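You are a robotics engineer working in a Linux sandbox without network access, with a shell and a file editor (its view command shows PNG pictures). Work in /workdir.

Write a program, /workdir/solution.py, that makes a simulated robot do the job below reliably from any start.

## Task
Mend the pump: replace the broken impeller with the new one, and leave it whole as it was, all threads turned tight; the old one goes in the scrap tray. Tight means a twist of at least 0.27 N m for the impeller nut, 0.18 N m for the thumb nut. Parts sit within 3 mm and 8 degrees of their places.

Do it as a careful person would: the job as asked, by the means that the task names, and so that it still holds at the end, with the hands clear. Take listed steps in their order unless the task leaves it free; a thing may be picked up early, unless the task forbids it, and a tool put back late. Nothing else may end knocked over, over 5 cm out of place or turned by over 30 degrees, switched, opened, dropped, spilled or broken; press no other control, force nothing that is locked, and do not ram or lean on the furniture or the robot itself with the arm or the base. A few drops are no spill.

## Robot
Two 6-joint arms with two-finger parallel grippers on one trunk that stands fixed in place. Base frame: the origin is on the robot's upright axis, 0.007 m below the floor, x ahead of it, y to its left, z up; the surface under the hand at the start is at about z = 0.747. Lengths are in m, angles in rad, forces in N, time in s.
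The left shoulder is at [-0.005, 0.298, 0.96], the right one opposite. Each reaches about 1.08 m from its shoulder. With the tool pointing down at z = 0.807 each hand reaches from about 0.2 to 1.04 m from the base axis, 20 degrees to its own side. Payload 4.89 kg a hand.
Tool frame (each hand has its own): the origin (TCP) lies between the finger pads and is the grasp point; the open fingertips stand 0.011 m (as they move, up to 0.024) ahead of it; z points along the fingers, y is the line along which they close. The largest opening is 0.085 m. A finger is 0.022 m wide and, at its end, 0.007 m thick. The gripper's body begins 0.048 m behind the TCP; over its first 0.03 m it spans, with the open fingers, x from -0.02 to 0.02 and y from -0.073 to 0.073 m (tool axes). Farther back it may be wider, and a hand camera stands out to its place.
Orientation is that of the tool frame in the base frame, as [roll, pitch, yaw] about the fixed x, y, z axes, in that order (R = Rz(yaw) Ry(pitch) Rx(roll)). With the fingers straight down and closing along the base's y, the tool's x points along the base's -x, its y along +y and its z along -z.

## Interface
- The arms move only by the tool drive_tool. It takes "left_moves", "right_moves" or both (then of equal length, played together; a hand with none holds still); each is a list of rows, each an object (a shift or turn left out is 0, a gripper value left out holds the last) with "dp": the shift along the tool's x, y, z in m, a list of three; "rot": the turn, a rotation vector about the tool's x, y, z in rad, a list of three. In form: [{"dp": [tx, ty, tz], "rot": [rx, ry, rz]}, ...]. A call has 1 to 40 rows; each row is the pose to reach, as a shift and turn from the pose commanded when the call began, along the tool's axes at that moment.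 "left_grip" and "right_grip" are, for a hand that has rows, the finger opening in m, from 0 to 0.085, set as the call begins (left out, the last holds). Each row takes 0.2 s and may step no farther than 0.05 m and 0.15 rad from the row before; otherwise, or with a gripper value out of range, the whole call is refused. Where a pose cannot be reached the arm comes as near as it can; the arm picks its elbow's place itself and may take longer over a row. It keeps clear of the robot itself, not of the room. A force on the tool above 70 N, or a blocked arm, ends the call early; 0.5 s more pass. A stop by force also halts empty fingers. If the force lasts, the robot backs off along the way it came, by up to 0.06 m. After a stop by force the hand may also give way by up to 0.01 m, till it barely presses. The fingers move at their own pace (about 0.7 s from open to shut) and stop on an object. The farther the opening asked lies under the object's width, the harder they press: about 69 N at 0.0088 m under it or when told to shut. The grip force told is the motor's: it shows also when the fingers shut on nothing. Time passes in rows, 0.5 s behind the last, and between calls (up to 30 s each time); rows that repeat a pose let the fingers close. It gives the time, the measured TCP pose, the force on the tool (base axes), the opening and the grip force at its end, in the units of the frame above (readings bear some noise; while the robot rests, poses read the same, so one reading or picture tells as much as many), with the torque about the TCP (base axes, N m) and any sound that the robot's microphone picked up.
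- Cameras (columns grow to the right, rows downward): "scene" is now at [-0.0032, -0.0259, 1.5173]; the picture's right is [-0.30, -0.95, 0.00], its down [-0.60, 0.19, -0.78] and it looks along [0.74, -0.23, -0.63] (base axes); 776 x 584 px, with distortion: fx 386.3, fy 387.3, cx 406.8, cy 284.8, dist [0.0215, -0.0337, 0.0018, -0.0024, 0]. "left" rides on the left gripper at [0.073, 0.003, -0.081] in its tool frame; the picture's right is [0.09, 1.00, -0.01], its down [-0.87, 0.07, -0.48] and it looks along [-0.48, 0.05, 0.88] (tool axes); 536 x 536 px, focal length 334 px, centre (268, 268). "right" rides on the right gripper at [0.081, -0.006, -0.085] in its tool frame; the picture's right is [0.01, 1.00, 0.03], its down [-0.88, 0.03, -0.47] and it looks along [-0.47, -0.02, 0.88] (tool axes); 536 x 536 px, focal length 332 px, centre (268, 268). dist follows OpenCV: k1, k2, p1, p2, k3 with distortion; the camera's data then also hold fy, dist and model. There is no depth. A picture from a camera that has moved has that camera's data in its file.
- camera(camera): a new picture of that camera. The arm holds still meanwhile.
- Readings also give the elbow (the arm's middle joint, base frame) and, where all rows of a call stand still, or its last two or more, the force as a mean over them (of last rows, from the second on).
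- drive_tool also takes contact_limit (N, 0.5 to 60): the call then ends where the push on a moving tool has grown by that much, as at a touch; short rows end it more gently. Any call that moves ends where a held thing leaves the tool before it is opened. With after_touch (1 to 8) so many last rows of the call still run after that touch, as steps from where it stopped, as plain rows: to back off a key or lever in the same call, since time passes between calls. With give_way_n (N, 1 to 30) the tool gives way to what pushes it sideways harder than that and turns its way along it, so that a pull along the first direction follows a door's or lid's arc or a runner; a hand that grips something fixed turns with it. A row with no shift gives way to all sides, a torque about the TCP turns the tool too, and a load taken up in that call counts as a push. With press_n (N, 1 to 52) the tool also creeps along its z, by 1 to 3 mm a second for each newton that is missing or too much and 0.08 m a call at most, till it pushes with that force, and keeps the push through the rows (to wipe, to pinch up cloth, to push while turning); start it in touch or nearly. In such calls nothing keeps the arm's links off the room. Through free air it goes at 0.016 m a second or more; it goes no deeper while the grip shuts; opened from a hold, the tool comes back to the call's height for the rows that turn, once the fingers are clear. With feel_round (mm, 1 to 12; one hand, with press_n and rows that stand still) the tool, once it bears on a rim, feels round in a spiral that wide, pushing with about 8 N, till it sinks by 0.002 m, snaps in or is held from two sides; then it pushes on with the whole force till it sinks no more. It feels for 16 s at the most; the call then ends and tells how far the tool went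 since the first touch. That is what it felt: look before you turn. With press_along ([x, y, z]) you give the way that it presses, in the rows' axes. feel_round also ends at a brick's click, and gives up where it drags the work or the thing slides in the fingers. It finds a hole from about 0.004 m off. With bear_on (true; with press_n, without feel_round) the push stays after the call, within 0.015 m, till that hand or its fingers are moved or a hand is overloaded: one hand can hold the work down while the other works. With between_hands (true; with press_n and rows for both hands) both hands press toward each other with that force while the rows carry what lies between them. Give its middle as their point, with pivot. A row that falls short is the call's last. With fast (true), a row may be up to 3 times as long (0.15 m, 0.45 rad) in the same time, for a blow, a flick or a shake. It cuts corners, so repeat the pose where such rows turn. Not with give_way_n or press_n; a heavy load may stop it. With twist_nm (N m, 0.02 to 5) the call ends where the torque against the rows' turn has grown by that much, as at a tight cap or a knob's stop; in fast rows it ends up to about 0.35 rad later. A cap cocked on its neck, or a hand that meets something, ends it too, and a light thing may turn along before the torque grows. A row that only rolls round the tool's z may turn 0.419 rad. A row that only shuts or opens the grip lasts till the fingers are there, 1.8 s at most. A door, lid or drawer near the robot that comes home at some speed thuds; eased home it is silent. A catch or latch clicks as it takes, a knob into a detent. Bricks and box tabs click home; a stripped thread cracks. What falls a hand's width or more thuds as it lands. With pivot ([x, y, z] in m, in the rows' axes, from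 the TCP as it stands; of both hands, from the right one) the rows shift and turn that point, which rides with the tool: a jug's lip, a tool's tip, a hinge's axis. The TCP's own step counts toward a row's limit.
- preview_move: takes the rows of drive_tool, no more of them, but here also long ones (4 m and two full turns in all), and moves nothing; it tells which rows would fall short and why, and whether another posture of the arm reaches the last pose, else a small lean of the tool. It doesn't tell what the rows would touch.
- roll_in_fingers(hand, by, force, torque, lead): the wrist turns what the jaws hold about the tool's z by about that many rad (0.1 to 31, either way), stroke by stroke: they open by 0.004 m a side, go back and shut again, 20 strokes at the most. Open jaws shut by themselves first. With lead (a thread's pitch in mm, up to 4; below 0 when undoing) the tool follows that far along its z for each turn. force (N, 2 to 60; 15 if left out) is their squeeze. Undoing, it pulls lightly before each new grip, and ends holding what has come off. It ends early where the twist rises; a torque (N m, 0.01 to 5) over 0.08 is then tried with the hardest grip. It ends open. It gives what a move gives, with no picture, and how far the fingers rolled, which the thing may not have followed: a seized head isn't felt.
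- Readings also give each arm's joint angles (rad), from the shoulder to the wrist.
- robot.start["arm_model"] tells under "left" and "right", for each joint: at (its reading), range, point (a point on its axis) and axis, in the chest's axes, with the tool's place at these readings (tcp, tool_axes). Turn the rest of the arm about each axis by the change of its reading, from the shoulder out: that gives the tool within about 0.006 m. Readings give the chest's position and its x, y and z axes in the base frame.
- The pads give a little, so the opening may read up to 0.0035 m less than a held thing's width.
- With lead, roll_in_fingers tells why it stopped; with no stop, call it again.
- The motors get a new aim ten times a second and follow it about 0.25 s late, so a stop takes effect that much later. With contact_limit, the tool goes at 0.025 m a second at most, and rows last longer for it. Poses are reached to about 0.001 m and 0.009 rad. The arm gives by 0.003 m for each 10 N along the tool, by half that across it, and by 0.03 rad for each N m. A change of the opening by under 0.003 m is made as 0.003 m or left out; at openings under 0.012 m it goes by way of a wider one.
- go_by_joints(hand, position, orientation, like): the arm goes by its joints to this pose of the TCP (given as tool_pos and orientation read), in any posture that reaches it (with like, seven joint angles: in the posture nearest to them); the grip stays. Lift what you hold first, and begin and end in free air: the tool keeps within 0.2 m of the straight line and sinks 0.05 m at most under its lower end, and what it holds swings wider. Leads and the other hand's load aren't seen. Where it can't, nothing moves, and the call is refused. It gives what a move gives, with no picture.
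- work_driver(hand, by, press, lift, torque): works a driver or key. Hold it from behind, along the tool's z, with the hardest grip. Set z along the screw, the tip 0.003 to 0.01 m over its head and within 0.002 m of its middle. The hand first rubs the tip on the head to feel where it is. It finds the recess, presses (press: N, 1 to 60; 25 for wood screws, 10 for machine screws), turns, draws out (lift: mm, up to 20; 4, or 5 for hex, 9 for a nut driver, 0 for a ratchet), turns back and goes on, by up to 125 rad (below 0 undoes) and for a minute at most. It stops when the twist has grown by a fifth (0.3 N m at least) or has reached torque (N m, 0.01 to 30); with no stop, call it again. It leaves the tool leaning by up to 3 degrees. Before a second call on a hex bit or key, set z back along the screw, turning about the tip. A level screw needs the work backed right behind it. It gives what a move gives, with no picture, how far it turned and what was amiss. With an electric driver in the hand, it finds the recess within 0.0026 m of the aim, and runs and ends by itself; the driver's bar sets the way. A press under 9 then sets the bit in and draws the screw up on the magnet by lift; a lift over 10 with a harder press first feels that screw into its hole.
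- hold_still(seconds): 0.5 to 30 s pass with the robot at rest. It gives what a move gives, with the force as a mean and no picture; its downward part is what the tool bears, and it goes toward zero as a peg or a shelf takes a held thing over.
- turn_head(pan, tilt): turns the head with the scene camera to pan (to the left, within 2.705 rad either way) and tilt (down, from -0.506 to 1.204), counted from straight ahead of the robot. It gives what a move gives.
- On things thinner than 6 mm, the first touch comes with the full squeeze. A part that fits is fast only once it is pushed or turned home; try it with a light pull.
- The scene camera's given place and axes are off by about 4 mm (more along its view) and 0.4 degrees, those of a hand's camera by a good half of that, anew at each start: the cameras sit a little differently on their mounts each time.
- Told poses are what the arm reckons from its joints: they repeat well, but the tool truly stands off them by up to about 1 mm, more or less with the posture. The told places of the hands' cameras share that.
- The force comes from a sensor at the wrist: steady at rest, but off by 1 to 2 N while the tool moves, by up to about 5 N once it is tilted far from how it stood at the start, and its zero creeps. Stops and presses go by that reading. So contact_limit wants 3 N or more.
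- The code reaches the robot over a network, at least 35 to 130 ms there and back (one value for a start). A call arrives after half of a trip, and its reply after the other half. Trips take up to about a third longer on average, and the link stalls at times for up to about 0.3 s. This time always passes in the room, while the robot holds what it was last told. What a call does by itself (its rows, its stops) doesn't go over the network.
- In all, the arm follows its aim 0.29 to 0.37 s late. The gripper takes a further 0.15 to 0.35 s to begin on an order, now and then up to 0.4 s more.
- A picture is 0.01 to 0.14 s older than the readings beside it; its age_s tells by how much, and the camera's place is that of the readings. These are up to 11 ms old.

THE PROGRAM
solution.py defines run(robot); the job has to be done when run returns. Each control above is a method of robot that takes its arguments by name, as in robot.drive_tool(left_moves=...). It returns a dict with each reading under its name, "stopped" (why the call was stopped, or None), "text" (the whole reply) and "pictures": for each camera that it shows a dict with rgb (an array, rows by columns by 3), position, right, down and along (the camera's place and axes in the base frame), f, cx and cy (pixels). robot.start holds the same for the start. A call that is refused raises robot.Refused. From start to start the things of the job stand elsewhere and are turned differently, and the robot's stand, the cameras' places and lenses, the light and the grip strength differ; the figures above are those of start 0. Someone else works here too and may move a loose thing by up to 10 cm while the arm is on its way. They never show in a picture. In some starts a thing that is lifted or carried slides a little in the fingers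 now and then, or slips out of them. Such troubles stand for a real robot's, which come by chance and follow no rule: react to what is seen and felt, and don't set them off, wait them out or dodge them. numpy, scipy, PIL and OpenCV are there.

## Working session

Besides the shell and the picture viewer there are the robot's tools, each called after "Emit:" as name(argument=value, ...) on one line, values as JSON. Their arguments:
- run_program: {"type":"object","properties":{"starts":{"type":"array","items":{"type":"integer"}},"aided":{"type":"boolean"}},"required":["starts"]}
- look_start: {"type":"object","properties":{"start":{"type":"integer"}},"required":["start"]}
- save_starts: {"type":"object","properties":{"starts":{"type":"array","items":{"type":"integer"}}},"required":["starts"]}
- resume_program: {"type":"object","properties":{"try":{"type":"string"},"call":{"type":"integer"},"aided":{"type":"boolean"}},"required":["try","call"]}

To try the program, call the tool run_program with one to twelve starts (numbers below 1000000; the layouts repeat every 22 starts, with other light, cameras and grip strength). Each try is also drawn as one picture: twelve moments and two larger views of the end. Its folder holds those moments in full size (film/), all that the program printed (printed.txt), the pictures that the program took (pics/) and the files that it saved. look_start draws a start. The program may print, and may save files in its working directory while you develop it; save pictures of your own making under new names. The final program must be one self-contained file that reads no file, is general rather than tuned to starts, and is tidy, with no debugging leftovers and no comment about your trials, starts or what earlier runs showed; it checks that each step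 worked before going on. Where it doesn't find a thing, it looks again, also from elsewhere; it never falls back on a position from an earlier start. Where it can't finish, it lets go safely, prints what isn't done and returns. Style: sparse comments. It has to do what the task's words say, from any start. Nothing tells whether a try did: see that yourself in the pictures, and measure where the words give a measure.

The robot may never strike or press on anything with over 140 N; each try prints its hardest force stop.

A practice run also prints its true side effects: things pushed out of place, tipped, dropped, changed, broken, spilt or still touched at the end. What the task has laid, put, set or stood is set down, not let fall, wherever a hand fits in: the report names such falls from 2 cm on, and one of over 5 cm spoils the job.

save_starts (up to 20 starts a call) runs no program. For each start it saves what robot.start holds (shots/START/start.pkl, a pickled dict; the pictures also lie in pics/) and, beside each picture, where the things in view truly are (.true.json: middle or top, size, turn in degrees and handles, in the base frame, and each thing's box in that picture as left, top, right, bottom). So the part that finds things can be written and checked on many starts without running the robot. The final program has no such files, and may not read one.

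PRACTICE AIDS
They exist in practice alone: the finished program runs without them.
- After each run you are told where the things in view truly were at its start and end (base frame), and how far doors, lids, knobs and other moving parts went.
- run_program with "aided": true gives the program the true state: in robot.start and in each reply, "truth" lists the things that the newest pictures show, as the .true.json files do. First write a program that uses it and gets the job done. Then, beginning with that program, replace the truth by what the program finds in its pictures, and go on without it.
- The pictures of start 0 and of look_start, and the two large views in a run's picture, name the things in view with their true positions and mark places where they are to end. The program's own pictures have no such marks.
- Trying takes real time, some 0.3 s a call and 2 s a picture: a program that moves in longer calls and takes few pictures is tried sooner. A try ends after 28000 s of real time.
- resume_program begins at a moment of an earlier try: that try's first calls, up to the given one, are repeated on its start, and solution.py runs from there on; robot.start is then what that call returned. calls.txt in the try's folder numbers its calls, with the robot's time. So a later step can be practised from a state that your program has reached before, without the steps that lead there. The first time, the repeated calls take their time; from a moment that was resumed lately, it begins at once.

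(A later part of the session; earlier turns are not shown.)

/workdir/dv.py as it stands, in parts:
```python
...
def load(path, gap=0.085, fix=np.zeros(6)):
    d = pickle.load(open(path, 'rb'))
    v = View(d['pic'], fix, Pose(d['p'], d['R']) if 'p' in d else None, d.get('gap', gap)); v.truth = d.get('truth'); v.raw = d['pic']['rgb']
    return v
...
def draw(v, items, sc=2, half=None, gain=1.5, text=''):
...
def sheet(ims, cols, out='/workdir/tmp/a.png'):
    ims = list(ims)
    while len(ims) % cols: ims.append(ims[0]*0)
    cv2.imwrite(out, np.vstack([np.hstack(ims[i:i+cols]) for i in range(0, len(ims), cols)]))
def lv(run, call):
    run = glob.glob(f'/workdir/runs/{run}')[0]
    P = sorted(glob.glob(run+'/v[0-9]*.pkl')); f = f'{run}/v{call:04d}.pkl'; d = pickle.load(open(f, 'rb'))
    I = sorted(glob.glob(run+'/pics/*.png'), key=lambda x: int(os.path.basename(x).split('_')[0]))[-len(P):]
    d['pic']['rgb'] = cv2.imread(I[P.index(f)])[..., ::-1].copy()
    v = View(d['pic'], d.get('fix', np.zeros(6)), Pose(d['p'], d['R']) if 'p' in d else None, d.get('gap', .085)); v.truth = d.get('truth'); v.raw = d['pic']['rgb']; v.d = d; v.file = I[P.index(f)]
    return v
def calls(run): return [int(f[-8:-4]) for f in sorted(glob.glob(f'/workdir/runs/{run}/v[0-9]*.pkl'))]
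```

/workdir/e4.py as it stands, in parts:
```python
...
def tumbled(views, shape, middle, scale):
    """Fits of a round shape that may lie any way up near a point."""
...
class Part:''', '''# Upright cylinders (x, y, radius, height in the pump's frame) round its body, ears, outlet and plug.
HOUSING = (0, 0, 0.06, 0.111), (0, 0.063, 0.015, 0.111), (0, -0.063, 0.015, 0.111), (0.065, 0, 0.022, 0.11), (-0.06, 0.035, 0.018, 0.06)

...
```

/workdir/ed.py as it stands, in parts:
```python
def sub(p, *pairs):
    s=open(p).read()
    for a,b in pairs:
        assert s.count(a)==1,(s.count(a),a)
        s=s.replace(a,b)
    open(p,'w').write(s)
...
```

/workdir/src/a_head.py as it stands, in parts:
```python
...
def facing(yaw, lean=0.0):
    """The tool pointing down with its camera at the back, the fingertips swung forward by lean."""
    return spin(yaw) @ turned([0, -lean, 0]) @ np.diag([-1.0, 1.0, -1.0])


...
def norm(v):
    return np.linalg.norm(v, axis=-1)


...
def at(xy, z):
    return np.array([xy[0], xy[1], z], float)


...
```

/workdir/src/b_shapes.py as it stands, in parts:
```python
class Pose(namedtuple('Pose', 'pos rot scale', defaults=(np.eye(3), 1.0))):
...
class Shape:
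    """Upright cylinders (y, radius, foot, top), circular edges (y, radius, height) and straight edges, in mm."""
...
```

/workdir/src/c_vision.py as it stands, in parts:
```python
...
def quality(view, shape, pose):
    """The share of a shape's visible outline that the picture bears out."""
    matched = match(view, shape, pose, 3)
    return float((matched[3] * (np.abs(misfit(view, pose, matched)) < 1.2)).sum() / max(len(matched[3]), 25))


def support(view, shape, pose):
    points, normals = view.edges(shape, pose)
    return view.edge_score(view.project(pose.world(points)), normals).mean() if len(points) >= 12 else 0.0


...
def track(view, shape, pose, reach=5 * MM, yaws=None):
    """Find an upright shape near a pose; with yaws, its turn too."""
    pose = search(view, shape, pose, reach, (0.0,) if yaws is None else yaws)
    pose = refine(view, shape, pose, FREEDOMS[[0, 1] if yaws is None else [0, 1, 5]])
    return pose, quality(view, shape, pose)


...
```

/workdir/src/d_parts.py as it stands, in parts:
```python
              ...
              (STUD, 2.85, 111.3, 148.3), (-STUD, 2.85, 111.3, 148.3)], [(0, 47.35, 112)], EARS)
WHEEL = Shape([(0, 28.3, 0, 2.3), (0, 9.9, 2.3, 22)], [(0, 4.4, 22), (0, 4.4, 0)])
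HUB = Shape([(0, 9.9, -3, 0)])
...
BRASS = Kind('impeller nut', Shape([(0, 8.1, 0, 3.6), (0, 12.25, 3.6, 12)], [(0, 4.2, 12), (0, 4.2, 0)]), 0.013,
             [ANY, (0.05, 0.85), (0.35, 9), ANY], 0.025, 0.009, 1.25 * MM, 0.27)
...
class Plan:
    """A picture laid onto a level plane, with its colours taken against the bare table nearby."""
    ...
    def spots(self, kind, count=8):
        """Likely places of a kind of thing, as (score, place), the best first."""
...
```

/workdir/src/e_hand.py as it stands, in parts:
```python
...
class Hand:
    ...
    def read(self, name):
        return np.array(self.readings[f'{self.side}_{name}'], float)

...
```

```bash
cd /workdir && sed -n 401,760p src/f_job.py; cat src/z_dev.py build.py
```

```text
        raise Trouble('the pump does not come back to its place')

    def clasp(self, hand, part, pose, rot):
        """Close in on a part along the tool's axis and shut the fingers on it."""
        kind, ahead = part.kind, rot[:, 2]
        goal, width = kind.grasp(pose, rot)
        tips = goal[2] + tip_length(width) * ahead[2] - 0.011 * norm(ahead[:2])
        start = goal + ahead * (kind.shape.bounds(pose)[:, 4].max() + 0.006 - tips) / ahead[2]
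        if norm(rotvec(hand.aim.rot.T @ rot)) > 0.3 and norm(ahead[:2]) + norm(hand.aim.rot[:2, 2]) > 0.01:
            self.travel(hand, start + 0.02 * UP, rot)
        hand.go(start, rot, step=0.012, grip=width + (0.009 if kind is WASHER else 0.012))
        hand.settle(start, rot)
        if kind is WASHER and not part.mounted:
            hand.go(goal + 0.003 * ahead, rot, step=1.2 * MM, contact_limit=3)
        else:
            hand.go(goal, rot, step=0.003, contact_limit=5)
        if hand.pose.pos[2] > goal[2] + 0.6 * kind.depth:
            raise Trouble(f'the fingers landed on the {kind.name}')
        hand.grip(width - 0.007)
        if not hand.holding or abs(hand.gap - width) > 0.005:
            raise Trouble(f'the fingers missed the {kind.name}')

    def take_up(self, hand, part, pose):
        held = hand.pose.relative(pose)
        hand.load, hand.held = part, held._replace(pos=held.pos * [1, 0, 1])
        part.mounted, part.pose = False, None

    def in_fingers(self, hand, view):
        """Where the held part shows in the tool frame, if it shows clearly."""
        kind, view.blockers = hand.load.kind, []
        pose, clear = track(view, kind.shape, view.tool.carrying(hand.held), 6 * MM,
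                            np.radians(np.arange(-9, 10, 1.5)) if kind is COVER else None)
        seen = view.tool.relative(pose)
        note('held', kind.name, hand.held.pos / MM, 'seen', (seen.pos - hand.held.pos) / MM, np.degrees(rotvec(seen.rot @ hand.held.rot.T)[2]), 'q', clear)  #DBG
        return seen if clear > 0.4 else None

    def pick(self, hand, part, rots):
        """Pick a part off the table; a first grip across the last one centres it."""
        pose = part.pose
        for count, rot in enumerate(rots):
            if count:
                hand.release(part.kind.grip * pose.scale + 0.009)
                hand.go(hand.aim.pos + 0.004 * UP)
                hand.roll_to(hand.roll_at(hand.aim.pos, rot)[0])
            self.clasp(hand, part, pose, rot)
            across = hand.pose.rot[:, 1]
            pose = part.pose = pose._replace(pos=pose.pos - hand.pose.local(pose.pos)[1] * at(across, 0))
        self.take_up(hand, part, pose)
        hand.go(hand.aim.pos + 0.02 * UP, step=0.006)
        if part.kind is COVER:
            hand.held = self.in_fingers(hand, hand.view()) or hand.held

    def set_down(self, hand, place, rot=None):
        part = hand.load
        if rot is None:
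            rot = facing(self.pump.yaw if part.kind is COVER else 0)
        pos = place - part.kind.shape.foot(Pose(np.zeros(3), rot).carrying(hand.held))
        pos[2] = max(pos[2], place[2] - tip_length(hand.gap) * rot[2, 2] + 0.011 * norm(rot[:2, 2]))
        self.travel(hand, pos + 0.03 * UP, rot)
        hand.go(pos + 0.011 * UP, rot, step=0.01)
        if not hand.lower(0.024, 1.5 * MM):
            raise Trouble(f'the {part.kind.name} met nothing to stand on')
        part.pose = hand.pose.carrying(hand.held)
        hand.release(hand.gap + 0.014)
        hand.go(hand.aim.pos + 0.04 * UP, step=0.015)

    def move_into_open(self, hand, part, taker):
        """Take a part as it lies and put it on a free place, turned as far toward upright as the hand can."""
        pose, things = part.pose, self.obstacles(part)
        axis, ways = pose.rot[:, 2], []
        for yaw, lean in product(wrap(heading(axis) + np.arange(24) * np.pi / 12), LEANS):
            rot = facing(yaw, lean)
            goal, width = part.kind.grasp(pose, rot)
            if abs(rot[:, 1] @ axis) < 0.15 and abs(hand.roll_at(goal, rot)[0]) < 2.6:
                cost = self.hardship(hand, Pose(goal, rot), things, width + 0.012) + 0.3 * lean ** 2
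                ways += [(cost + 0.3 * end ** 2 + Pose(goal, facing(yaw, end) @ rot.T @ pose.rot).tilt, yaw, lean, end)
                         for end in LEANS]
        cost, yaw, lean, end = min(ways)
        note('way', cost, yaw, lean, end)  #DBG
        self.travel(hand, part.kind.grasp(pose, facing(yaw, lean))[0] + 0.05 * UP, facing(yaw, lean))
        self.pick(hand, part, [facing(yaw, lean)])
        place = self.free_spot(part, hand, taker)
        self.set_down(hand, place, self.posture(hand, [place + 0.025 * UP], part, [end]))
        part.dropped = pose.tilt > 0

    def crossed_grips(self, part):
        return [facing(part.pose.yaw)] if part.kind is COVER else [facing(-np.pi / 4), facing(np.pi / 4)]

    def lay_ready(self, part, taker):
        """See to it that a loose part stands upright where a hand can take it from above."""
        for _ in range(8):
            hand, things = self.find(part, taker), self.obstacles(part)
            tools = [Pose(part.kind.grasp(part.pose, rot)[0], rot) for rot in self.crossed_grips(part)]
            if hand is taker and part.pose.tilt == 0 and part.pose.pos[2] < self.table + 0.01 and all(
                    hand.strain(tool.pos) < 0 and self.room(tool, things, part.kind.grip + 0.012) > 0.006 for tool in tools):
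                return
            self.move_into_open(hand, part, taker)
        raise Trouble(f'the {part.kind.name} cannot be stood within reach')

    def tug(self):
        """Pull lightly on what the fingers hold; true if it stays."""
        hand = self.hand
        level = hand.pose.pos[2]
        hand.work(at(hand.aim.pos, level + 2.6 * MM))
        fast = hand.pose.pos[2] < level + 1.2 * MM
        if fast:
            hand.work(at(hand.aim.pos, level))
        return fast

    def seat_level(self, part):
        """The tool's height when it grips a part on its seat."""
        return self.pump.world(part.seat + (part.kind.shape.top - part.kind.depth) * UP)[2] + tip_length(part.kind.grip)

    def regrip(self, part, roll):
        hand, width = self.hand, part.kind.grip * self.pump.scale
        pos = at((hand.pose.pos + hand.aim.pos) / 2, max(hand.pose.pos[2], self.seat_level(part)))
        hand.release(width + 0.008)
        if norm(hand.aim.rot[:2, 2]) > 0.008:
            hand.go(pos, facing(hand.aim.yaw))
        hand.roll_to(roll, pos)
        hand.grip(width - 0.007)
        if not hand.holding:
            raise Trouble(f'the fingers lost the {part.kind.name}')

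    def stroke(self, part, roll, **options):
        hand = self.hand
        turn = roll - hand.roll
        return hand.work(at(hand.aim.pos, hand.pose.pos[2] - part.kind.pitch * turn / (2 * np.pi)), turn, **options)

    @contextmanager
    def steadied(self):
        """Meanwhile the other hand holds the pump by the ear on its side."""
        helper = next(hand for hand in self.hands if hand is not self.hand)
        out = self.pump.rot[:, 1] * np.sign(self.pump.rot[1, 1] * helper.shoulder[1])
        rot = facing(heading(-out), 1.13)
        pos = self.pump.pos + self.pump.scale * (0.0615 * out + 0.106 * UP) - tip_length(0.024) * rot[:, 2]
        aside = pos + 0.1 * out + 0.06 * UP
        try:
            helper.go(aside, rot, grip=0.04)
            helper.go(pos - 0.024 * rot[:, 2], step=0.02)
            helper.go(pos, rot, step=0.004, contact_limit=5)
            helper.grip(0)
            if not helper.holding:
                raise Trouble('the other hand missed the pump')
            yield
        finally:
            helper.release(0.04)
            helper.go(aside, rot, step=0.02)

    def undo(self, part, pose):
        """Unscrew the gripped nut; gives its pose once it is free."""
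        hand = self.hand
        level = hand.pose.pos[2]
        with self.steadied():
            for _ in range(3):
                hand.grip(0)
                self.stroke(part, 0.0, pace=0.25)
                if abs(hand.twist) < 0.1:
                    break
                self.regrip(part, ROLL_LIMIT)
        for _ in range(14):
            self.stroke(part, -ROLL_LIMIT)
            foot = pose.pos[2] + hand.pose.pos[2] - level
            if foot > self.pump.world(part.seat)[2] + 3 * part.kind.pitch and not self.tug():
                return pose._replace(pos=at(hand.pose.pos, pose.pos[2] + hand.pose.pos[2] - level))
            self.regrip(part, ROLL_LIMIT)
        raise Trouble(f'the {part.kind.name} does not come off')

    def grip_roll(self, part):
        if part.kind is COVER:
            return self.hand.roll_at(self.pump.pos, facing(self.pump.yaw))[0]
        return ROLL_LIMIT if part.kind.pitch else 1.0

    def check_seat(self, part):
        views = self.inspect_pump(at(part.seat, 0.155), self.grip_roll(part), grip=part.kind.grip + 0.02)
        rise = self.height_on_seat(views, part)
        if rise is not None:
            part.mounted, part.dropped = True, False
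        return rise

    def take_off(self, part):
        """Lift a part off the pump; false if it is no longer on it."""
        hand = self.hand
        rise = self.check_seat(part) if part.mounted or part.dropped else None
        if not part.mounted:
            return False
        pose = self.pump.carrying(Pose(part.seat + max(rise or 0, 0) * UP * bool(part.kind.pitch)))
        self.clasp(hand, part, pose, facing(hand.aim.yaw))
        if part.kind.pitch:
            pose = self.undo(part, pose)
        self.take_up(hand, part, pose)
        if hand.go(hand.aim.pos + (self.pump.world(part.peg)[2] + 0.006 - pose.pos[2]) * UP, step=0.004, contact_limit=10):
            hand.load, part.mounted = None, True
            raise Trouble(f'the {part.kind.name} is stuck')
        hand.go(hand.aim.pos + 0.012 * UP)
        if abs(hand.roll) > 1.5:
            hand.roll_to(0)
        return True

    def remove(self, part):
        if self.take_off(part):
            self.set_down(self.hand, self.free_spot(part, self.hand))
        else:
            self.lay_ready(part, self.hand)

    def scrap(self, part):
        hand, rot = self.hand, facing(0)
        taker = self.best_hand([self.tray + 0.06 * UP])
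        if self.take_off(part) and hand.strain(self.tray + 0.2 * UP) > 0:
            self.set_down(hand, self.free_spot(part, hand, taker))
        if not hand.load:
            hand = taker
            self.lay_ready(part, hand)
            rot = self.posture(hand, [part.pose.pos + 0.04 * UP, self.tray + 0.04 * UP, self.tray + 0.11 * UP], part)
            self.pick(hand, part, [rot])
        for _ in range(3):
            beside = 0.05 * rot[:, 1] * np.sign(hand.shoulder[1] - self.tray[1])
            self.travel(hand, hand.within_reach(self.tray + 0.16 * UP - rot @ hand.held.pos + beside, rot), rot)
            tray = tray_seen(hand.view(), self.table)
            note('tray', self.tray / MM, tray is not None and tray / MM)  #DBG
            if tray is None:
                self.find_tray()
            else:
                self.tray, before = tray, self.tray
                if norm(tray - before) < 0.04:
                    break
        if hand.strain(self.tray + 0.04 * UP, rot) > 0.02:
            raise Trouble('the scrap tray is out of reach')
        self.set_down(hand, at(self.tray, self.table + 0.004), rot)
        view = self.look_at(hand, self.tray, 0.15, part, 0.085)
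        tray = tray_seen(view, self.table)
        pose, clear = track(view, part.kind.shape, part.pose, 0.01)
        note('tray after', tray is not None and tray / MM, pose.pos / MM, clear)  #DBG
        if tray is None or clear < 0.45 or norm((pose.pos - tray)[:2]) > 0.025:
            raise Trouble('the broken impeller is not in the scrap tray')

    def put_on(self, part):
        """Slide the held part onto its shaft or studs, or start it on its thread."""
        hand, kind = self.hand, part.kind
        roll = -ROLL_LIMIT if kind.pitch else self.grip_roll(part)
        views = self.inspect_pump(at(part.seat, 0.159), roll, hand.held.pos[2] + 0.024)
        seen = self.in_fingers(hand, views[1]) or self.in_fingers(hand, views[0])
        if seen is None or norm(seen.pos - hand.held.pos) > 1.9 * MM:
            raise Trouble(f'the {kind.name} has slid in the fingers')
        turn = wrap(self.pump.yaw - hand.aim.carrying(seen).yaw, np.pi) if kind is COVER else 0
        rot = facing(hand.aim.yaw + turn)
        mouth = self.pump.world(at(part.seat, 0.1483) if kind is COVER else part.peg) - rot @ hand.held.pos
        needed = 2 * MM if kind.pitch else 0.008
        for offset in PROBES:
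            hand.go(mouth + offset + 0.004 * UP, rot, step=0.008)
            hand.settle(mouth + offset + 0.004 * UP, rot)
            hand.lower(0.015)
            depth = mouth[2] - hand.pose.pos[2]
            note('sunk', depth / MM, offset / MM)  #DBG
            if depth > needed and (self.start_thread(part) if kind.pitch else self.push_home(part, rot)):
                hand.load, part.mounted = None, True
                return
            if kind.pitch:
                needed = min(needed, depth + 2.8 * MM)
            if depth > needed:
                hand.go(at(hand.aim.pos, mouth[2] + 0.004), step=0.004)
        raise Trouble(f'the {kind.name} does not go on')

    def push_home(self, part, rot):
        hand = self.hand
        level = (self.pump.world(part.seat) - rot @ hand.held.pos)[2]
        hand.go(at(hand.aim.pos, level + 0.003), rot, step=0.003, contact_limit=8)
        hand.go(hand.aim.pos - 0.01 * UP, step=MM, contact_limit=5)
        note('seated', (hand.pose.pos[2] - level) / MM)  #DBG
        return hand.pose.pos[2] < level + 0.005

    def start_thread(self, part):
        hand = self.hand
        self.stroke(part, ROLL_LIMIT, press_n=4)
        hand.aim = hand.aim.moved([0, 0, -1.6 * MM, 0, 0, 0])
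        return self.tug()

    def nip_up(self, part):
        """Turn a seated nut on in small steps; gives the twist that it bore."""
        hand, twists = self.hand, [0.0]
        if hand.roll > ROLL_LIMIT - 1:
            self.regrip(part, hand.roll - np.pi / 2)
        hand.grip(0)
        while len(twists) < 17 and min(twists[-2:]) < 1.6 * part.kind.torque:
            hand.work(hand.aim.pos, 0.06)
            twists.append(hand.twist)
            if len(twists) > 5 and max(twists) < 0.09:
                break
        note('twists', twists, hand.idle)  #DBG
        return sorted(twists)[-2]

    def tighten(self, part):
        with self.steadied():
            for _ in range(16):
                self.regrip(part, -ROLL_LIMIT)
                note('left', (self.hand.pose.pos[2] - self.seat_level(part)) / MM)  #DBG
                if self.stroke(part, ROLL_LIMIT, pace=0.18, twist_nm=0.13) and self.nip_up(part) > 1.2 * part.kind.torque:
                    return self.withdraw(self.hand)
        raise Trouble(f'the {part.kind.name} does not get tight')

    def mount(self, part):
        hand, kind = self.hand, part.kind
        rise = self.check_seat(part) if part.mounted or part.dropped else None
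        if rise is None:
            part.mounted = False
            self.lay_ready(part, hand)
            self.pick(hand, part, self.crossed_grips(part))
            self.put_on(part)
        elif kind.pitch:
            self.clasp(hand, part, self.pump.carrying(Pose(part.seat + rise * UP)), facing(hand.aim.yaw))
        if kind.pitch:
            self.tighten(part)
        else:
            self.withdraw(hand)
        rise = self.check_seat(part)
        if rise is None or rise > 2 * MM:
            raise Trouble(f'the {kind.name} is not on its seat')

    def withdraw(self, hand):
        if hand.holding:
            hand.release(hand.gap + 0.012)
        if not hand.parked and hand.aim.pos[2] < self.table + 0.2:
            hand.go(hand.aim.pos + 0.03 * UP, step=0.012)

    def let_go(self):
        """Set down whatever is held and lift the fingers clear."""
        for hand in self.hands:
            try:
                if hand.load:
                    hand.load.dropped = True
                    hand.go(hand.aim.pos + 0.02 * UP, step=0.005)
                    self.set_down(hand, self.free_spot(hand.load, hand), spin(-hand.aim.yaw) @ hand.aim.rot)
                else:
                    self.withdraw(hand)
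            except (Trouble, self.robot.Refused) as trouble:
                print(f'While letting go: {trouble}.')

    def persist(self, step, arguments):
        for _ in range(5):
            try:
                step(*arguments)
                return True
            except (Trouble, self.robot.Refused) as trouble:
                print(f'Hitch: {trouble}.')
                note('HITCH', str(trouble))  #DBG
                self.let_go()
        return False


def run(robot):
    job = Job(robot)
    job = restore(job)  #DBG
    steps = job.steps()
    steps = steps[getattr(job, 'done', 0):]  #DBG
    while steps and job.persist(*steps[0][1:]):
        steps.pop(0)
        if checkpoint(job, steps): return  #DBG
    for hand in job.hands:
        job.persist(hand.park, ())
    print('Not done: ' + '; '.join(step[0] for step in steps) + '.' if steps else 'The pump is mended.')


import time as _time, pickle as _pickle, sys as _sys, base64 as _b64, traceback as _tb
_T0 = _time.time(); _N = {'call': 0, 'view': 0}; _LAST = {}
def _f(a):
    if isinstance(a, (list, tuple)): return '[' + ','.join(_f(x) for x in a) + ']'
    if isinstance(a, np.ndarray): return _f(a.tolist())
    if isinstance(a, float): return f'{a:.3f}' if abs(a) < 1.05 else f'{a:.2f}' if abs(a) < 10 else f'{a:.1f}'
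    return str(a)
def note(*a):
    with open('log.txt', 'a') as f: print('#', *[_f(x) for x in a], file=f)
def trace(h, o):
    names = [fr.name for fr in _tb.extract_stack()[-5:-2]]
    r = h.readings; e = np.round((h.pose.pos - h.aim.pos) * 1e4).astype(int)
    with open('log.txt', 'a') as f:
        print(f"{_N['call']} {_time.time()-_T0:.0f}s t={r['time']} {'.'.join(names[-3:])} {h.side[0]} p={r[h.side+'_tool_pos']} e={e.tolist()} z={np.round(h.pose.rot[:2,2]*1000).astype(int).tolist()} roll={h.roll:.2f} F={r[h.side+'_ft_force']} Tz={r[h.side+'_ft_torque'][2]} g={h.gap} gf={r[h.side+'_grasp_force']}".replace(', ', ','), file=f)
        for l in r['text'].split('\n'):
            if not l.startswith(('left', 'right', 'time', 'chest', 'head')): print('      >', l[:240], file=f)
def keep(view, hand=None):
    _N['view'] += 1
    pic = dict(_LAST['pic']); pic['rgb'] = None
    _pickle.dump(dict(pic=pic, call=_N['call'], truth=_LAST.get('truth'), **(dict(p=view.tool.pos, R=view.tool.rot, gap=view.gap, fix=hand.fix, load=hand.load and hand.load.kind.name, held=hand.held and tuple(hand.held)) if hand else {})), open(f"v{_N['call']:04d}.pkl", 'wb'))
    note('view', _N['call'], hand.side if hand else 'scene')
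def _state(job):
    P = lambda p: p and tuple(p)
    return dict(done=job.done, table=job.table, pump=P(job.pump), tray=job.tray, home=P(job.home), head=job.head, hand=job.hands.index(job.hand), model=job.hands[0].readings['arm_model'],
                parts=[(p.mounted, P(p.pose), p.dropped) for p in job.parts], hands=[(P(h.aim), h.fix, h.parked, h.sense) for h in job.hands])
def checkpoint(job, steps):
    job.done = len(job.steps()) - len(steps)
    note('=== DONE', job.done, job.steps()[job.done - 1][0], 'call', _N['call'], f'{_time.time()-_T0:.0f}s')
    _pickle.dump(dict(_state(job), call=_N['call']), open(f'state{job.done}.pkl', 'wb'))
    return job.done >= STOP
def restore(job):
    if STATE:
        s = _pickle.loads(_b64.b64decode(STATE)); P = lambda p: p and Pose(*p)
        job.done, job.table, job.pump, job.tray, job.home, job.head, job.hand = s['done'], s['table'], P(s['pump']), s['tray'], P(s['home']), s['head'], job.hands[s['hand']]
        for p, (m, q, d) in zip(job.parts, s['parts']): p.mounted, p.pose, p.dropped = m, P(q), d
        for h, (a, f, k, n) in zip(job.hands, s['hands']): h.aim, h.fix, h.parked, h.sense = P(a), f, k, n
    return job
class _Spy:
    def __init__(s, robot):
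        s._r, s.Refused, s.start = robot, robot.Refused, robot.start
        if STATE:
            st = _pickle.loads(_b64.b64decode(STATE)); _N['call'] = st['call']
            s.start = dict(s.hold_still(seconds=0.5), arm_model=st['model'])
    def __getattr__(s, name):
        def call(**kw):
            _N['call'] += 1
            r = getattr(s._r, name)(**kw)
            if name == 'camera': _LAST.update(pic=r['pictures'][kw['camera']], truth=r.get('truth'))
            return r
        return call
_run = run
def run(robot):
    try: _run(_Spy(robot))
    except Exception:
        note(_tb.format_exc()); raise
import glob, sys, base64, argparse
a = argparse.ArgumentParser(); a.add_argument('--final', action='store_true'); a.add_argument('--stop', type=int, default=99); a.add_argument('--state'); a.add_argument('--extra'); a.add_argument('--out', default='solution.py')
a = a.parse_args()
s = ''.join(open(f).read() for f in sorted(glob.glob('/workdir/src/[a-y]_*.py')))
if a.final: s = ''.join(l for l in s.splitlines(True) if '#DBG' not in l)
else:
    s += f"\nSTOP = {a.stop}\nSTATE = {base64.b64encode(open(a.state,'rb').read()) if a.state else None!r}\n" + open('/workdir/src/z_dev.py').read()
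    if a.extra: s += open(a.extra).read()
compile(s, 'solution.py', 'exec'); open('/workdir/' + a.out, 'w').write(s); print(len(s.splitlines()), 'lines')
```

```bash
cd /workdir && cat ed.py dv.py sv.py sm.py lc.sh lg.sh; ls runs | tail -30; ls
```

```text
def sub(p, *pairs):
    s=open(p).read()
    for a,b in pairs:
        assert s.count(a)==1,(s.count(a),a)
        s=s.replace(a,b)
    open(p,'w').write(s)
def between(p,a,b,new):
    s=open(p).read(); assert s.count(a)==1,(s.count(a),a); i=s.index(a); j=s.index(b,i+1); open(p,'w').write(s[:i]+new+s[j:])
A,B,C,D,E,F=['/workdir/src/'+n+'.py' for n in ('a_head','b_shapes','c_vision','d_parts','e_hand','f_job')]
import pickle, glob, json, os, sys
for f in sorted(glob.glob('/workdir/src/[a-d]*.py')): exec(compile(open(f).read(), f, 'exec'))
def load(path, gap=0.085, fix=np.zeros(6)):
    d = pickle.load(open(path, 'rb'))
    v = View(d['pic'], fix, Pose(d['p'], d['R']) if 'p' in d else None, d.get('gap', gap)); v.truth = d.get('truth'); v.raw = d['pic']['rgb']
    return v
def loadpng(path, gap=0.085, fix=np.zeros(6), start=1):
    pic = json.load(open(path[:-4]+'.json')); pic['rgb'] = cv2.imread(path)[..., ::-1].copy()
    side = path[:-4].split('_')[-1]
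    S = pickle.load(open(f'/workdir/shots/{start}/start.pkl', 'rb'))
    c0 = camera_pose(S['pictures'][side]); R0 = Rotation.from_euler('xyz', S[side+'_orientation']).as_matrix()
    c = camera_pose(pic)
    v = View(pic, fix, Pose(c.world(c0.local(np.array(S[side+'_tool_pos']))), c.rot @ c0.rot.T @ R0), gap); v.raw = pic['rgb']
    return v
def draw(v, items, sc=2, half=None, gain=1.5, text=''):
    im = np.clip(255*(v.raw[..., ::-1]/255.)**(1/gain), 0, 255).astype(np.uint8)
    im = cv2.resize(im, None, fx=sc, fy=sc, interpolation=cv2.INTER_CUBIC)
    allp = []
    for shape, pose in items:
        p, n = v.edges(shape, pose)
        px = (v.project(pose.world(p))+0.5)*sc-0.5; allp.append(px)
        for u in px: cv2.circle(im, tuple(np.round(u*16).astype(int)), 12, (0,255,0), -1, cv2.LINE_AA, 4)
    if half:
        a = np.vstack(allp); c = ((a.min(0)+a.max(0))/2).astype(int) if len(a) else np.array(im.shape[1::-1])//2
        im = cv2.copyMakeBorder(im, half, half, half, half, 0)[c[1]:c[1]+2*half, c[0]:c[0]+2*half].copy()
    cv2.putText(im, text, (3, 14), 0, 0.45, (0,255,255), 1)
    return im
def sheet(ims, cols, out='/workdir/tmp/a.png'):
    ims = list(ims)
    while len(ims) % cols: ims.append(ims[0]*0)
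    cv2.imwrite(out, np.vstack([np.hstack(ims[i:i+cols]) for i in range(0, len(ims), cols)]))
def lv(run, call):
    run = glob.glob(f'/workdir/runs/{run}')[0]
    P = sorted(glob.glob(run+'/v[0-9]*.pkl')); f = f'{run}/v{call:04d}.pkl'; d = pickle.load(open(f, 'rb'))
    I = sorted(glob.glob(run+'/pics/*.png'), key=lambda x: int(os.path.basename(x).split('_')[0]))[-len(P):]
    d['pic']['rgb'] = cv2.imread(I[P.index(f)])[..., ::-1].copy()
    v = View(d['pic'], d.get('fix', np.zeros(6)), Pose(d['p'], d['R']) if 'p' in d else None, d.get('gap', .085)); v.truth = d.get('truth'); v.raw = d['pic']['rgb']; v.d = d; v.file = I[P.index(f)]
    return v
def calls(run): return [int(f[-8:-4]) for f in sorted(glob.glob(f'/workdir/runs/{run}/v[0-9]*.pkl'))]
from dv import *
# sv.py cols scale run:call,call ...
ims=[]
for a in sys.argv[3:]:
    r,c=a.split(':')
    for k in c.split(','):
        v=lv(r,int(k)); im=draw(v,[],1,text=f'{r} {k}',gain=1.3); h,w=im.shape[:2]; im=im[:536,(w-536)//2:(w-536)//2+536]
        im=cv2.copyMakeBorder(im,0,536-im.shape[0],0,536-im.shape[1],0)
        ims.append(cv2.resize(im,None,fx=float(sys.argv[2]),fy=float(sys.argv[2]),interpolation=cv2.INTER_AREA))
sheet(ims,int(sys.argv[1]))
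import sys,re,glob
for pat in sys.argv[1:]:
  for d in sorted(glob.glob('/workdir/runs/'+pat)):
    L=open(d+'/log.txt').read().split('\n'); out=[]; call=0; minq=[1,1,1,1]; held=0
    for l in L:
        m=re.match(r'(\d+) \d+s',l)
        if m: call=int(m[1])
        w=l.split()
        if l.startswith('# sunk'): out.append('%.1f'%float(w[2]))
        elif l.startswith('# seated'): out.append('s%.1f'%float(w[2]))
        elif l.startswith('# twists'): out.append('T'+','.join('%.0f'%(100*x) for x in eval(w[2])[1:]))
        elif l.startswith('# HITCH'): out.append(f'<{call} {" ".join(w[2:])}>')
        elif l.startswith('# ==='): out.append(f'|{w[3]}@{w[-2]}')
        elif l.startswith('# pump'): minq[0]=min(minq[0],float(w[w.index('q')+1]))
        elif l.startswith('# seat '): minq[1]=min(minq[1],float(w[w.index('q')+1])); minq[2]=min(minq[2],float(w[-1]))
        elif l.startswith('# held'): minq[3]=min(minq[3],float(w[-1]))
        elif 'crack' in l or 'thud' in l: out.append(f'({call} {l.strip()[:40]})')
    print(d.split('/')[-1],'minq',minq,' '.join(out))
#!/bin/bash
# lc.sh run from to : compact log lines of calls from..to
awk -v a=$2 -v b=$3 '/^[0-9]+ /{c=$1} /^# view/{c=$3} c>=a && c<=b' runs/$1/log.txt | sed -E 's/ [0-9]+s t=[0-9.]+//; s/p=\[0\./p=[./; s/,0\./,./g; s/-0\./-./g' | cut -c1-${4:-175}
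#!/bin/bash
# notes of a run, twist lines joined
grep '^#' runs/$1/log.txt | grep -v '# view' | awk '/^# twist/{printf "%s@%s ",$3,$4; t=1; next} /^# left/{printf "L%s ",$3; t=1; next} {if(t)print ""; t=0; print}' | cut -c1-${2:-420}
018_start0
018_start15
018_start17
018_start2
019_start0
019_start2
019_start21
019_start25
019_start26
019_start27
019_start28
019_start29
020_start0
020_start2
020_start21
020_start25
021_start2
022_start26
022_start27
022_start28
022_start29
022_start30
022_start31
022_start32
022_start33
022_start34
022_start35
022_start36
022_start37
023_start34
G.json
base.py
build.py
dv.py
e1.py
e2.py
e3.py
e4.py
e5.py
e6.py
e7.py
e8.py
e9.py
ed.py
geo.pkl
geo.py
lc.sh
lg.sh
mont.py
pics
runs
shots
sm.py
solution.py
src
src_022
start0
sv.py
t1.py
t10.py
t11.py
t2.py
t3.py
t4.py
t5.py
t6.py
t7.py
t8.py
t9.py
tmp
tr.py
x1.py
x2.py
x3.py
```

View /workdir/start0/pics/000_scene.png

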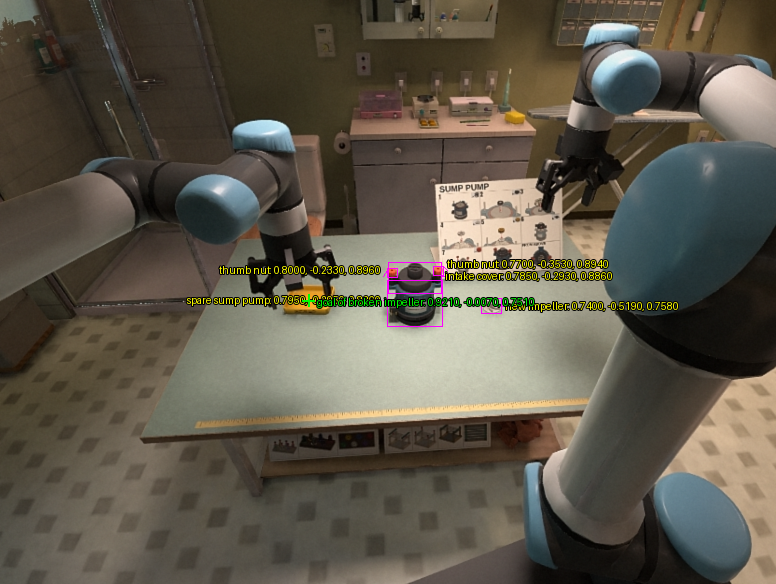

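```bash
cd /workdir && python3 - <<'E'
from ed import *
sub(D,("WHEEL = Shape(","MOTOR = Shape([(0, 50, 0, 101.9)])\nWHEEL = Shape("))
sub(F,("HOUSING = (0, 0, 0.06, 0.111), (0, 0.063, 0.015, 0.111), (0, -0.063, 0.015, 0.111), (0.065, 0, 0.022, 0.11), (-0.06, 0.035, 0.018, 0.06)",
"HOUSING = [(0, 0, 0.06, 0.111), (0, 0.063, 0.015, 0.111), (0, -0.063, 0.015, 0.111), (0.065, 0, 0.022, 0.11),\n           (-0.06, 0.035, 0.018, 0.06)]"))
E
cat > chk.py <<'E'
import ast, builtins, sys, symtable, re
src=open(sys.argv[1]).read()
top=symtable.symtable(src,'s','exec'); G={s.get_name() for s in top.get_symbols() if s.is_assigned() or s.is_imported() or s.is_namespace()}
used=set()
def walk(t):
    for s in t.get_symbols():
        if s.is_referenced() and (s.is_global() or t is top):
            used.add(s.get_name())
            if s.get_name() not in G and not hasattr(builtins,s.get_name()): print('undefined',s.get_name(),t.get_name())
        if t.get_type()=='function' and s.is_local() and not s.is_referenced() and s.get_name()!='_' and s.get_name()!='self' and not s.get_name().startswith('.'):
            def inner(t): return any(s.get_name() in c.get_identifiers() or inner(c) for c in t.get_children())
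            if not inner(t): print('unused local',s.get_name(),t.get_name())
    for c in t.get_children(): walk(c)
walk(top); print('unused globals',G-used)
tree=ast.parse(src); attrs={n.attr for n in ast.walk(tree) if isinstance(n,ast.Attribute) and isinstance(n.ctx,ast.Load)}
defs={f.name for c in tree.body if isinstance(c,ast.ClassDef) for f in c.body if isinstance(f,ast.FunctionDef)}
stores={n.attr for n in ast.walk(tree) if isinstance(n,ast.Attribute) and isinstance(n.ctx,ast.Store)}
print('unused methods/attrs',(defs|stores)-attrs)
print('unknown self attrs',{n.attr for n in ast.walk(tree) if isinstance(n,ast.Attribute) and isinstance(n.value,ast.Name) and n.value.id in('self','hand','part','helper','view','shape','pose','kind')}-defs-stores)
for i,l in enumerate(src.split('\n'),1):
    if len(l)>125: print('long',i,len(l))
for m in re.finditer(r'(\n+)(def |class )',src):
    if len(m[1])!=3: print('blank lines',src[:m.end()].count('\n')+1)
E
python3 build.py --final --out tmp/f.py && python3 chk.py tmp/f.py; python3 -c "
from dv import *
print(calls('022_start29')[-30:])
for c in (408,428):
    v=lv('022_start29',c); print([t for t in v.truth if 'nut' in t['name']])
"; python3 sv.py 2 1 022_start29:408,428
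```

```text
1423 lines
unused local light __init__
unused local shape fit_jointly
unused local pose residuals
unused local turn outlet
unused local without loose
unused local cost move_into_open
unused globals {'run', 'side'}
unused methods/attrs set()
unknown self attrs {'shape', 'depth', 'scale', 'name', '_replace', 'colour', 'blob', 'pitch'}
long 910 128
long 913 128
[379, 382, 393, 398, 400, 403, 405, 408, 416, 417, 428, 440, 444, 446, 448, 457, 468, 472, 474, 476, 485, 497, 502, 504, 508, 512, 523, 527, 529, 531]
[]
[{'name': 'impeller nut', 'centre': [0.589, -0.111, 0.738], 'size': [0.024, 0.024, 0.012], 'yaw': 174.0, 'tilt': 180, 'foot_top_z': [0.732, 0.744]}, {'name': 'thumb nut', 'centre': [0.566, -0.184, 0.741], 'size': [0.025, 0.025, 0.017], 'yaw': 121.0, 'tilt': 0, 'foot_top_z': [0.733, 0.75]}, {'name': 'thumb nut', 'centre': [0.635, -0.238, 0.741], 'size': [0.025, 0.025, 0.017], 'yaw': 68.0, 'tilt': 0, 'foot_top_z': [0.733, 0.75]}]
```

View /workdir/tmp/a.png

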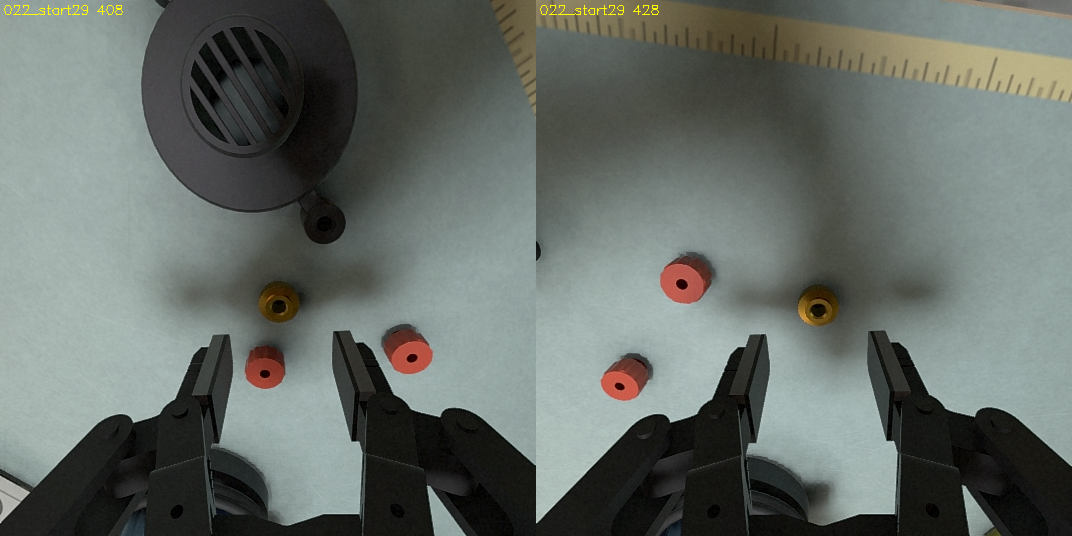

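```bash
cd /workdir && cat > t12.py <<'E'
from dv import *
import time
st=pickle.load(open('runs/022_start29/state3.pkl','rb')); sc=st['pump'][2]; T=st['table']; print(sc,T)
ims=[]
for c in (408,428):
    v=lv('022_start29',c)
    sp=Plan(v,T+0.006).spots(BRASS,3); print(sp[0])
    t=time.time(); fits=tumbled([v],BRASS.shape,sp[0][1],sc); print(time.time()-t,[(round(np.degrees(f[0].tilt)),round(f[1],2)) for f in fits])
    p=Pose(at(sp[0][1],T+.012*sc),facing(0),sc)
    p,q=track(v,BRASS.shape,p,0.006); print(q)
    ims+= [draw(v,[(BRASS.shape,p)],8,250), draw(v,[(Shape([(0,.1,0,12)]),p)],8,250)]
sheet(ims,2)
E
python3 t12.py
```

```text
0.9697702539298669 0.7322666666666666
(np.float32(0.34554982), array([ 0.59818254, -0.26064332,  0.73826667]))
0.9641823768615723 [(1, np.float64(0.93)), (178, np.float64(0.91)), (33, np.float64(0.88)), (56, np.float64(0.79)), (47, np.float64(0.78)), (140, np.float64(0.7))]
0.8859611749649048
(np.float32(0.49554607), array([ 0.58963487, -0.10986501,  0.73826667]))
0.9367773532867432 [(1, np.float64(0.87)), (178, np.float64(0.91)), (31, np.float64(0.83)), (54, np.float64(0.81)), (39, np.float64(0.79)), (102, np.float64(0.6))]
0.886776864528656
```

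View /workdir/tmp/a.png

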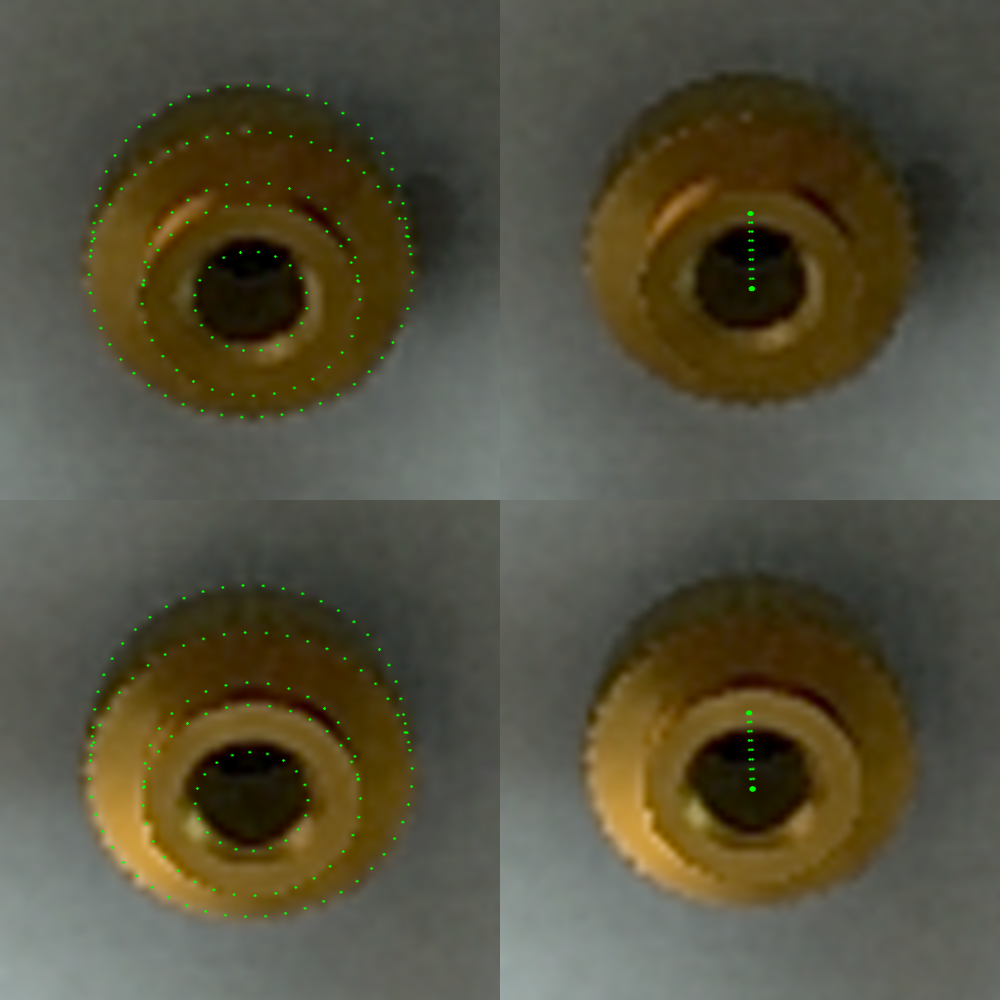

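```bash
cd /workdir && cat > t13.py <<'E'
from dv import *
ims=[]
for run in sorted(glob.glob('runs/022_*'))+sorted(glob.glob('runs/020_*')):
    r=run[5:]
    if not os.path.exists(run+'/state3.pkl'): continue
    st=pickle.load(open(run+'/state3.pkl','rb')); sc=st['pump'][2]; T=st['table']; n=0
    for c in calls(r):
        d=pickle.load(open(f'{run}/v{c:04d}.pkl','rb'))
        if 'p' not in d or d['load']: continue
        for t in d['truth'] or []:
            if t['name']=='impeller nut' and t['centre'][2]<T+0.02 and norm(np.array(t['centre'])-d['p'])<0.075 and n<2:
                v=lv(r,c); n+=1
                p,q=track(v,BRASS.shape,Pose(at(t['centre'],T),np.eye(3),sc),0.005)
                p2,q2=track(v,BRASS.shape,Pose(at(t['centre'],T+.012*sc),facing(0),sc),0.005)
                COL=Shape([(0,8.1,0,3.6)])
                print(r,c,t['tilt'],round(q,2),round(q2,2),'sup',round(support(v,BRASS.shape,p),2),round(support(v,BRASS.shape,p2),2),'collar',round(quality(v,COL,p2),2),round(support(v,COL,p2),2))
                ims.append(draw(v,[(Shape([(0,.1,0,12)]),p)],4,110,text=f'{r} {t["tilt"]}'))
sheet(ims,5)
E
python3 t13.py
```

```text
022_start26 426 0 0.96 0.63 sup 0.61 0.37 collar 0.14 0.06
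022_start27 347 0 0.99 0.67 sup 0.68 0.4 collar 0.21 0.1
022_start29 382 0 1.0 0.6 sup 0.66 0.39 collar 0.14 0.07
022_start29 428 180 0.93 0.89 sup 0.62 0.57 collar 0.8 0.5
022_start30 328 0 0.98 0.6 sup 0.65 0.4 collar 0.11 0.09
022_start31 342 0 0.99 0.54 sup 0.73 0.43 collar 0.01 0.23
022_start31 370 0 1.0 0.54 sup 0.64 0.38 collar 0.12 0.1
022_start32 416 0 0.94 0.56 sup 0.55 0.34 collar 0.16 0.06
022_start33 326 0 0.99 0.64 sup 0.68 0.42 collar 0.19 0.13
022_start34 226 0 0.96 0.59 sup 0.61 0.37 collar 0.18 0.06
022_start34 254 0 0.98 0.56 sup 0.58 0.38 collar 0.08 0.07
022_start35 408 0 0.97 0.62 sup 0.6 0.38 collar 0.23 0.1
022_start35 429 0 0.99 0.61 sup 0.61 0.39 collar 0.2 0.09
022_start36 345 0 0.97 0.56 sup 0.63 0.37 collar 0.2 0.08
022_start37 324 0 0.99 0.64 sup 0.63 0.41 collar 0.28 0.11
020_start0 366 0 0.98 0.55 sup 0.61 0.35 collar 0.1 0.08
020_start2 364 0 1.0 0.64 sup 0.66 0.38 collar 0.21 0.08
020_start21 377 0 0.98 0.53 sup 0.7 0.42 collar 0.2 0.09
020_start25 386 0 0.93 0.61 sup 0.65 0.38 collar 0.23 0.08
```

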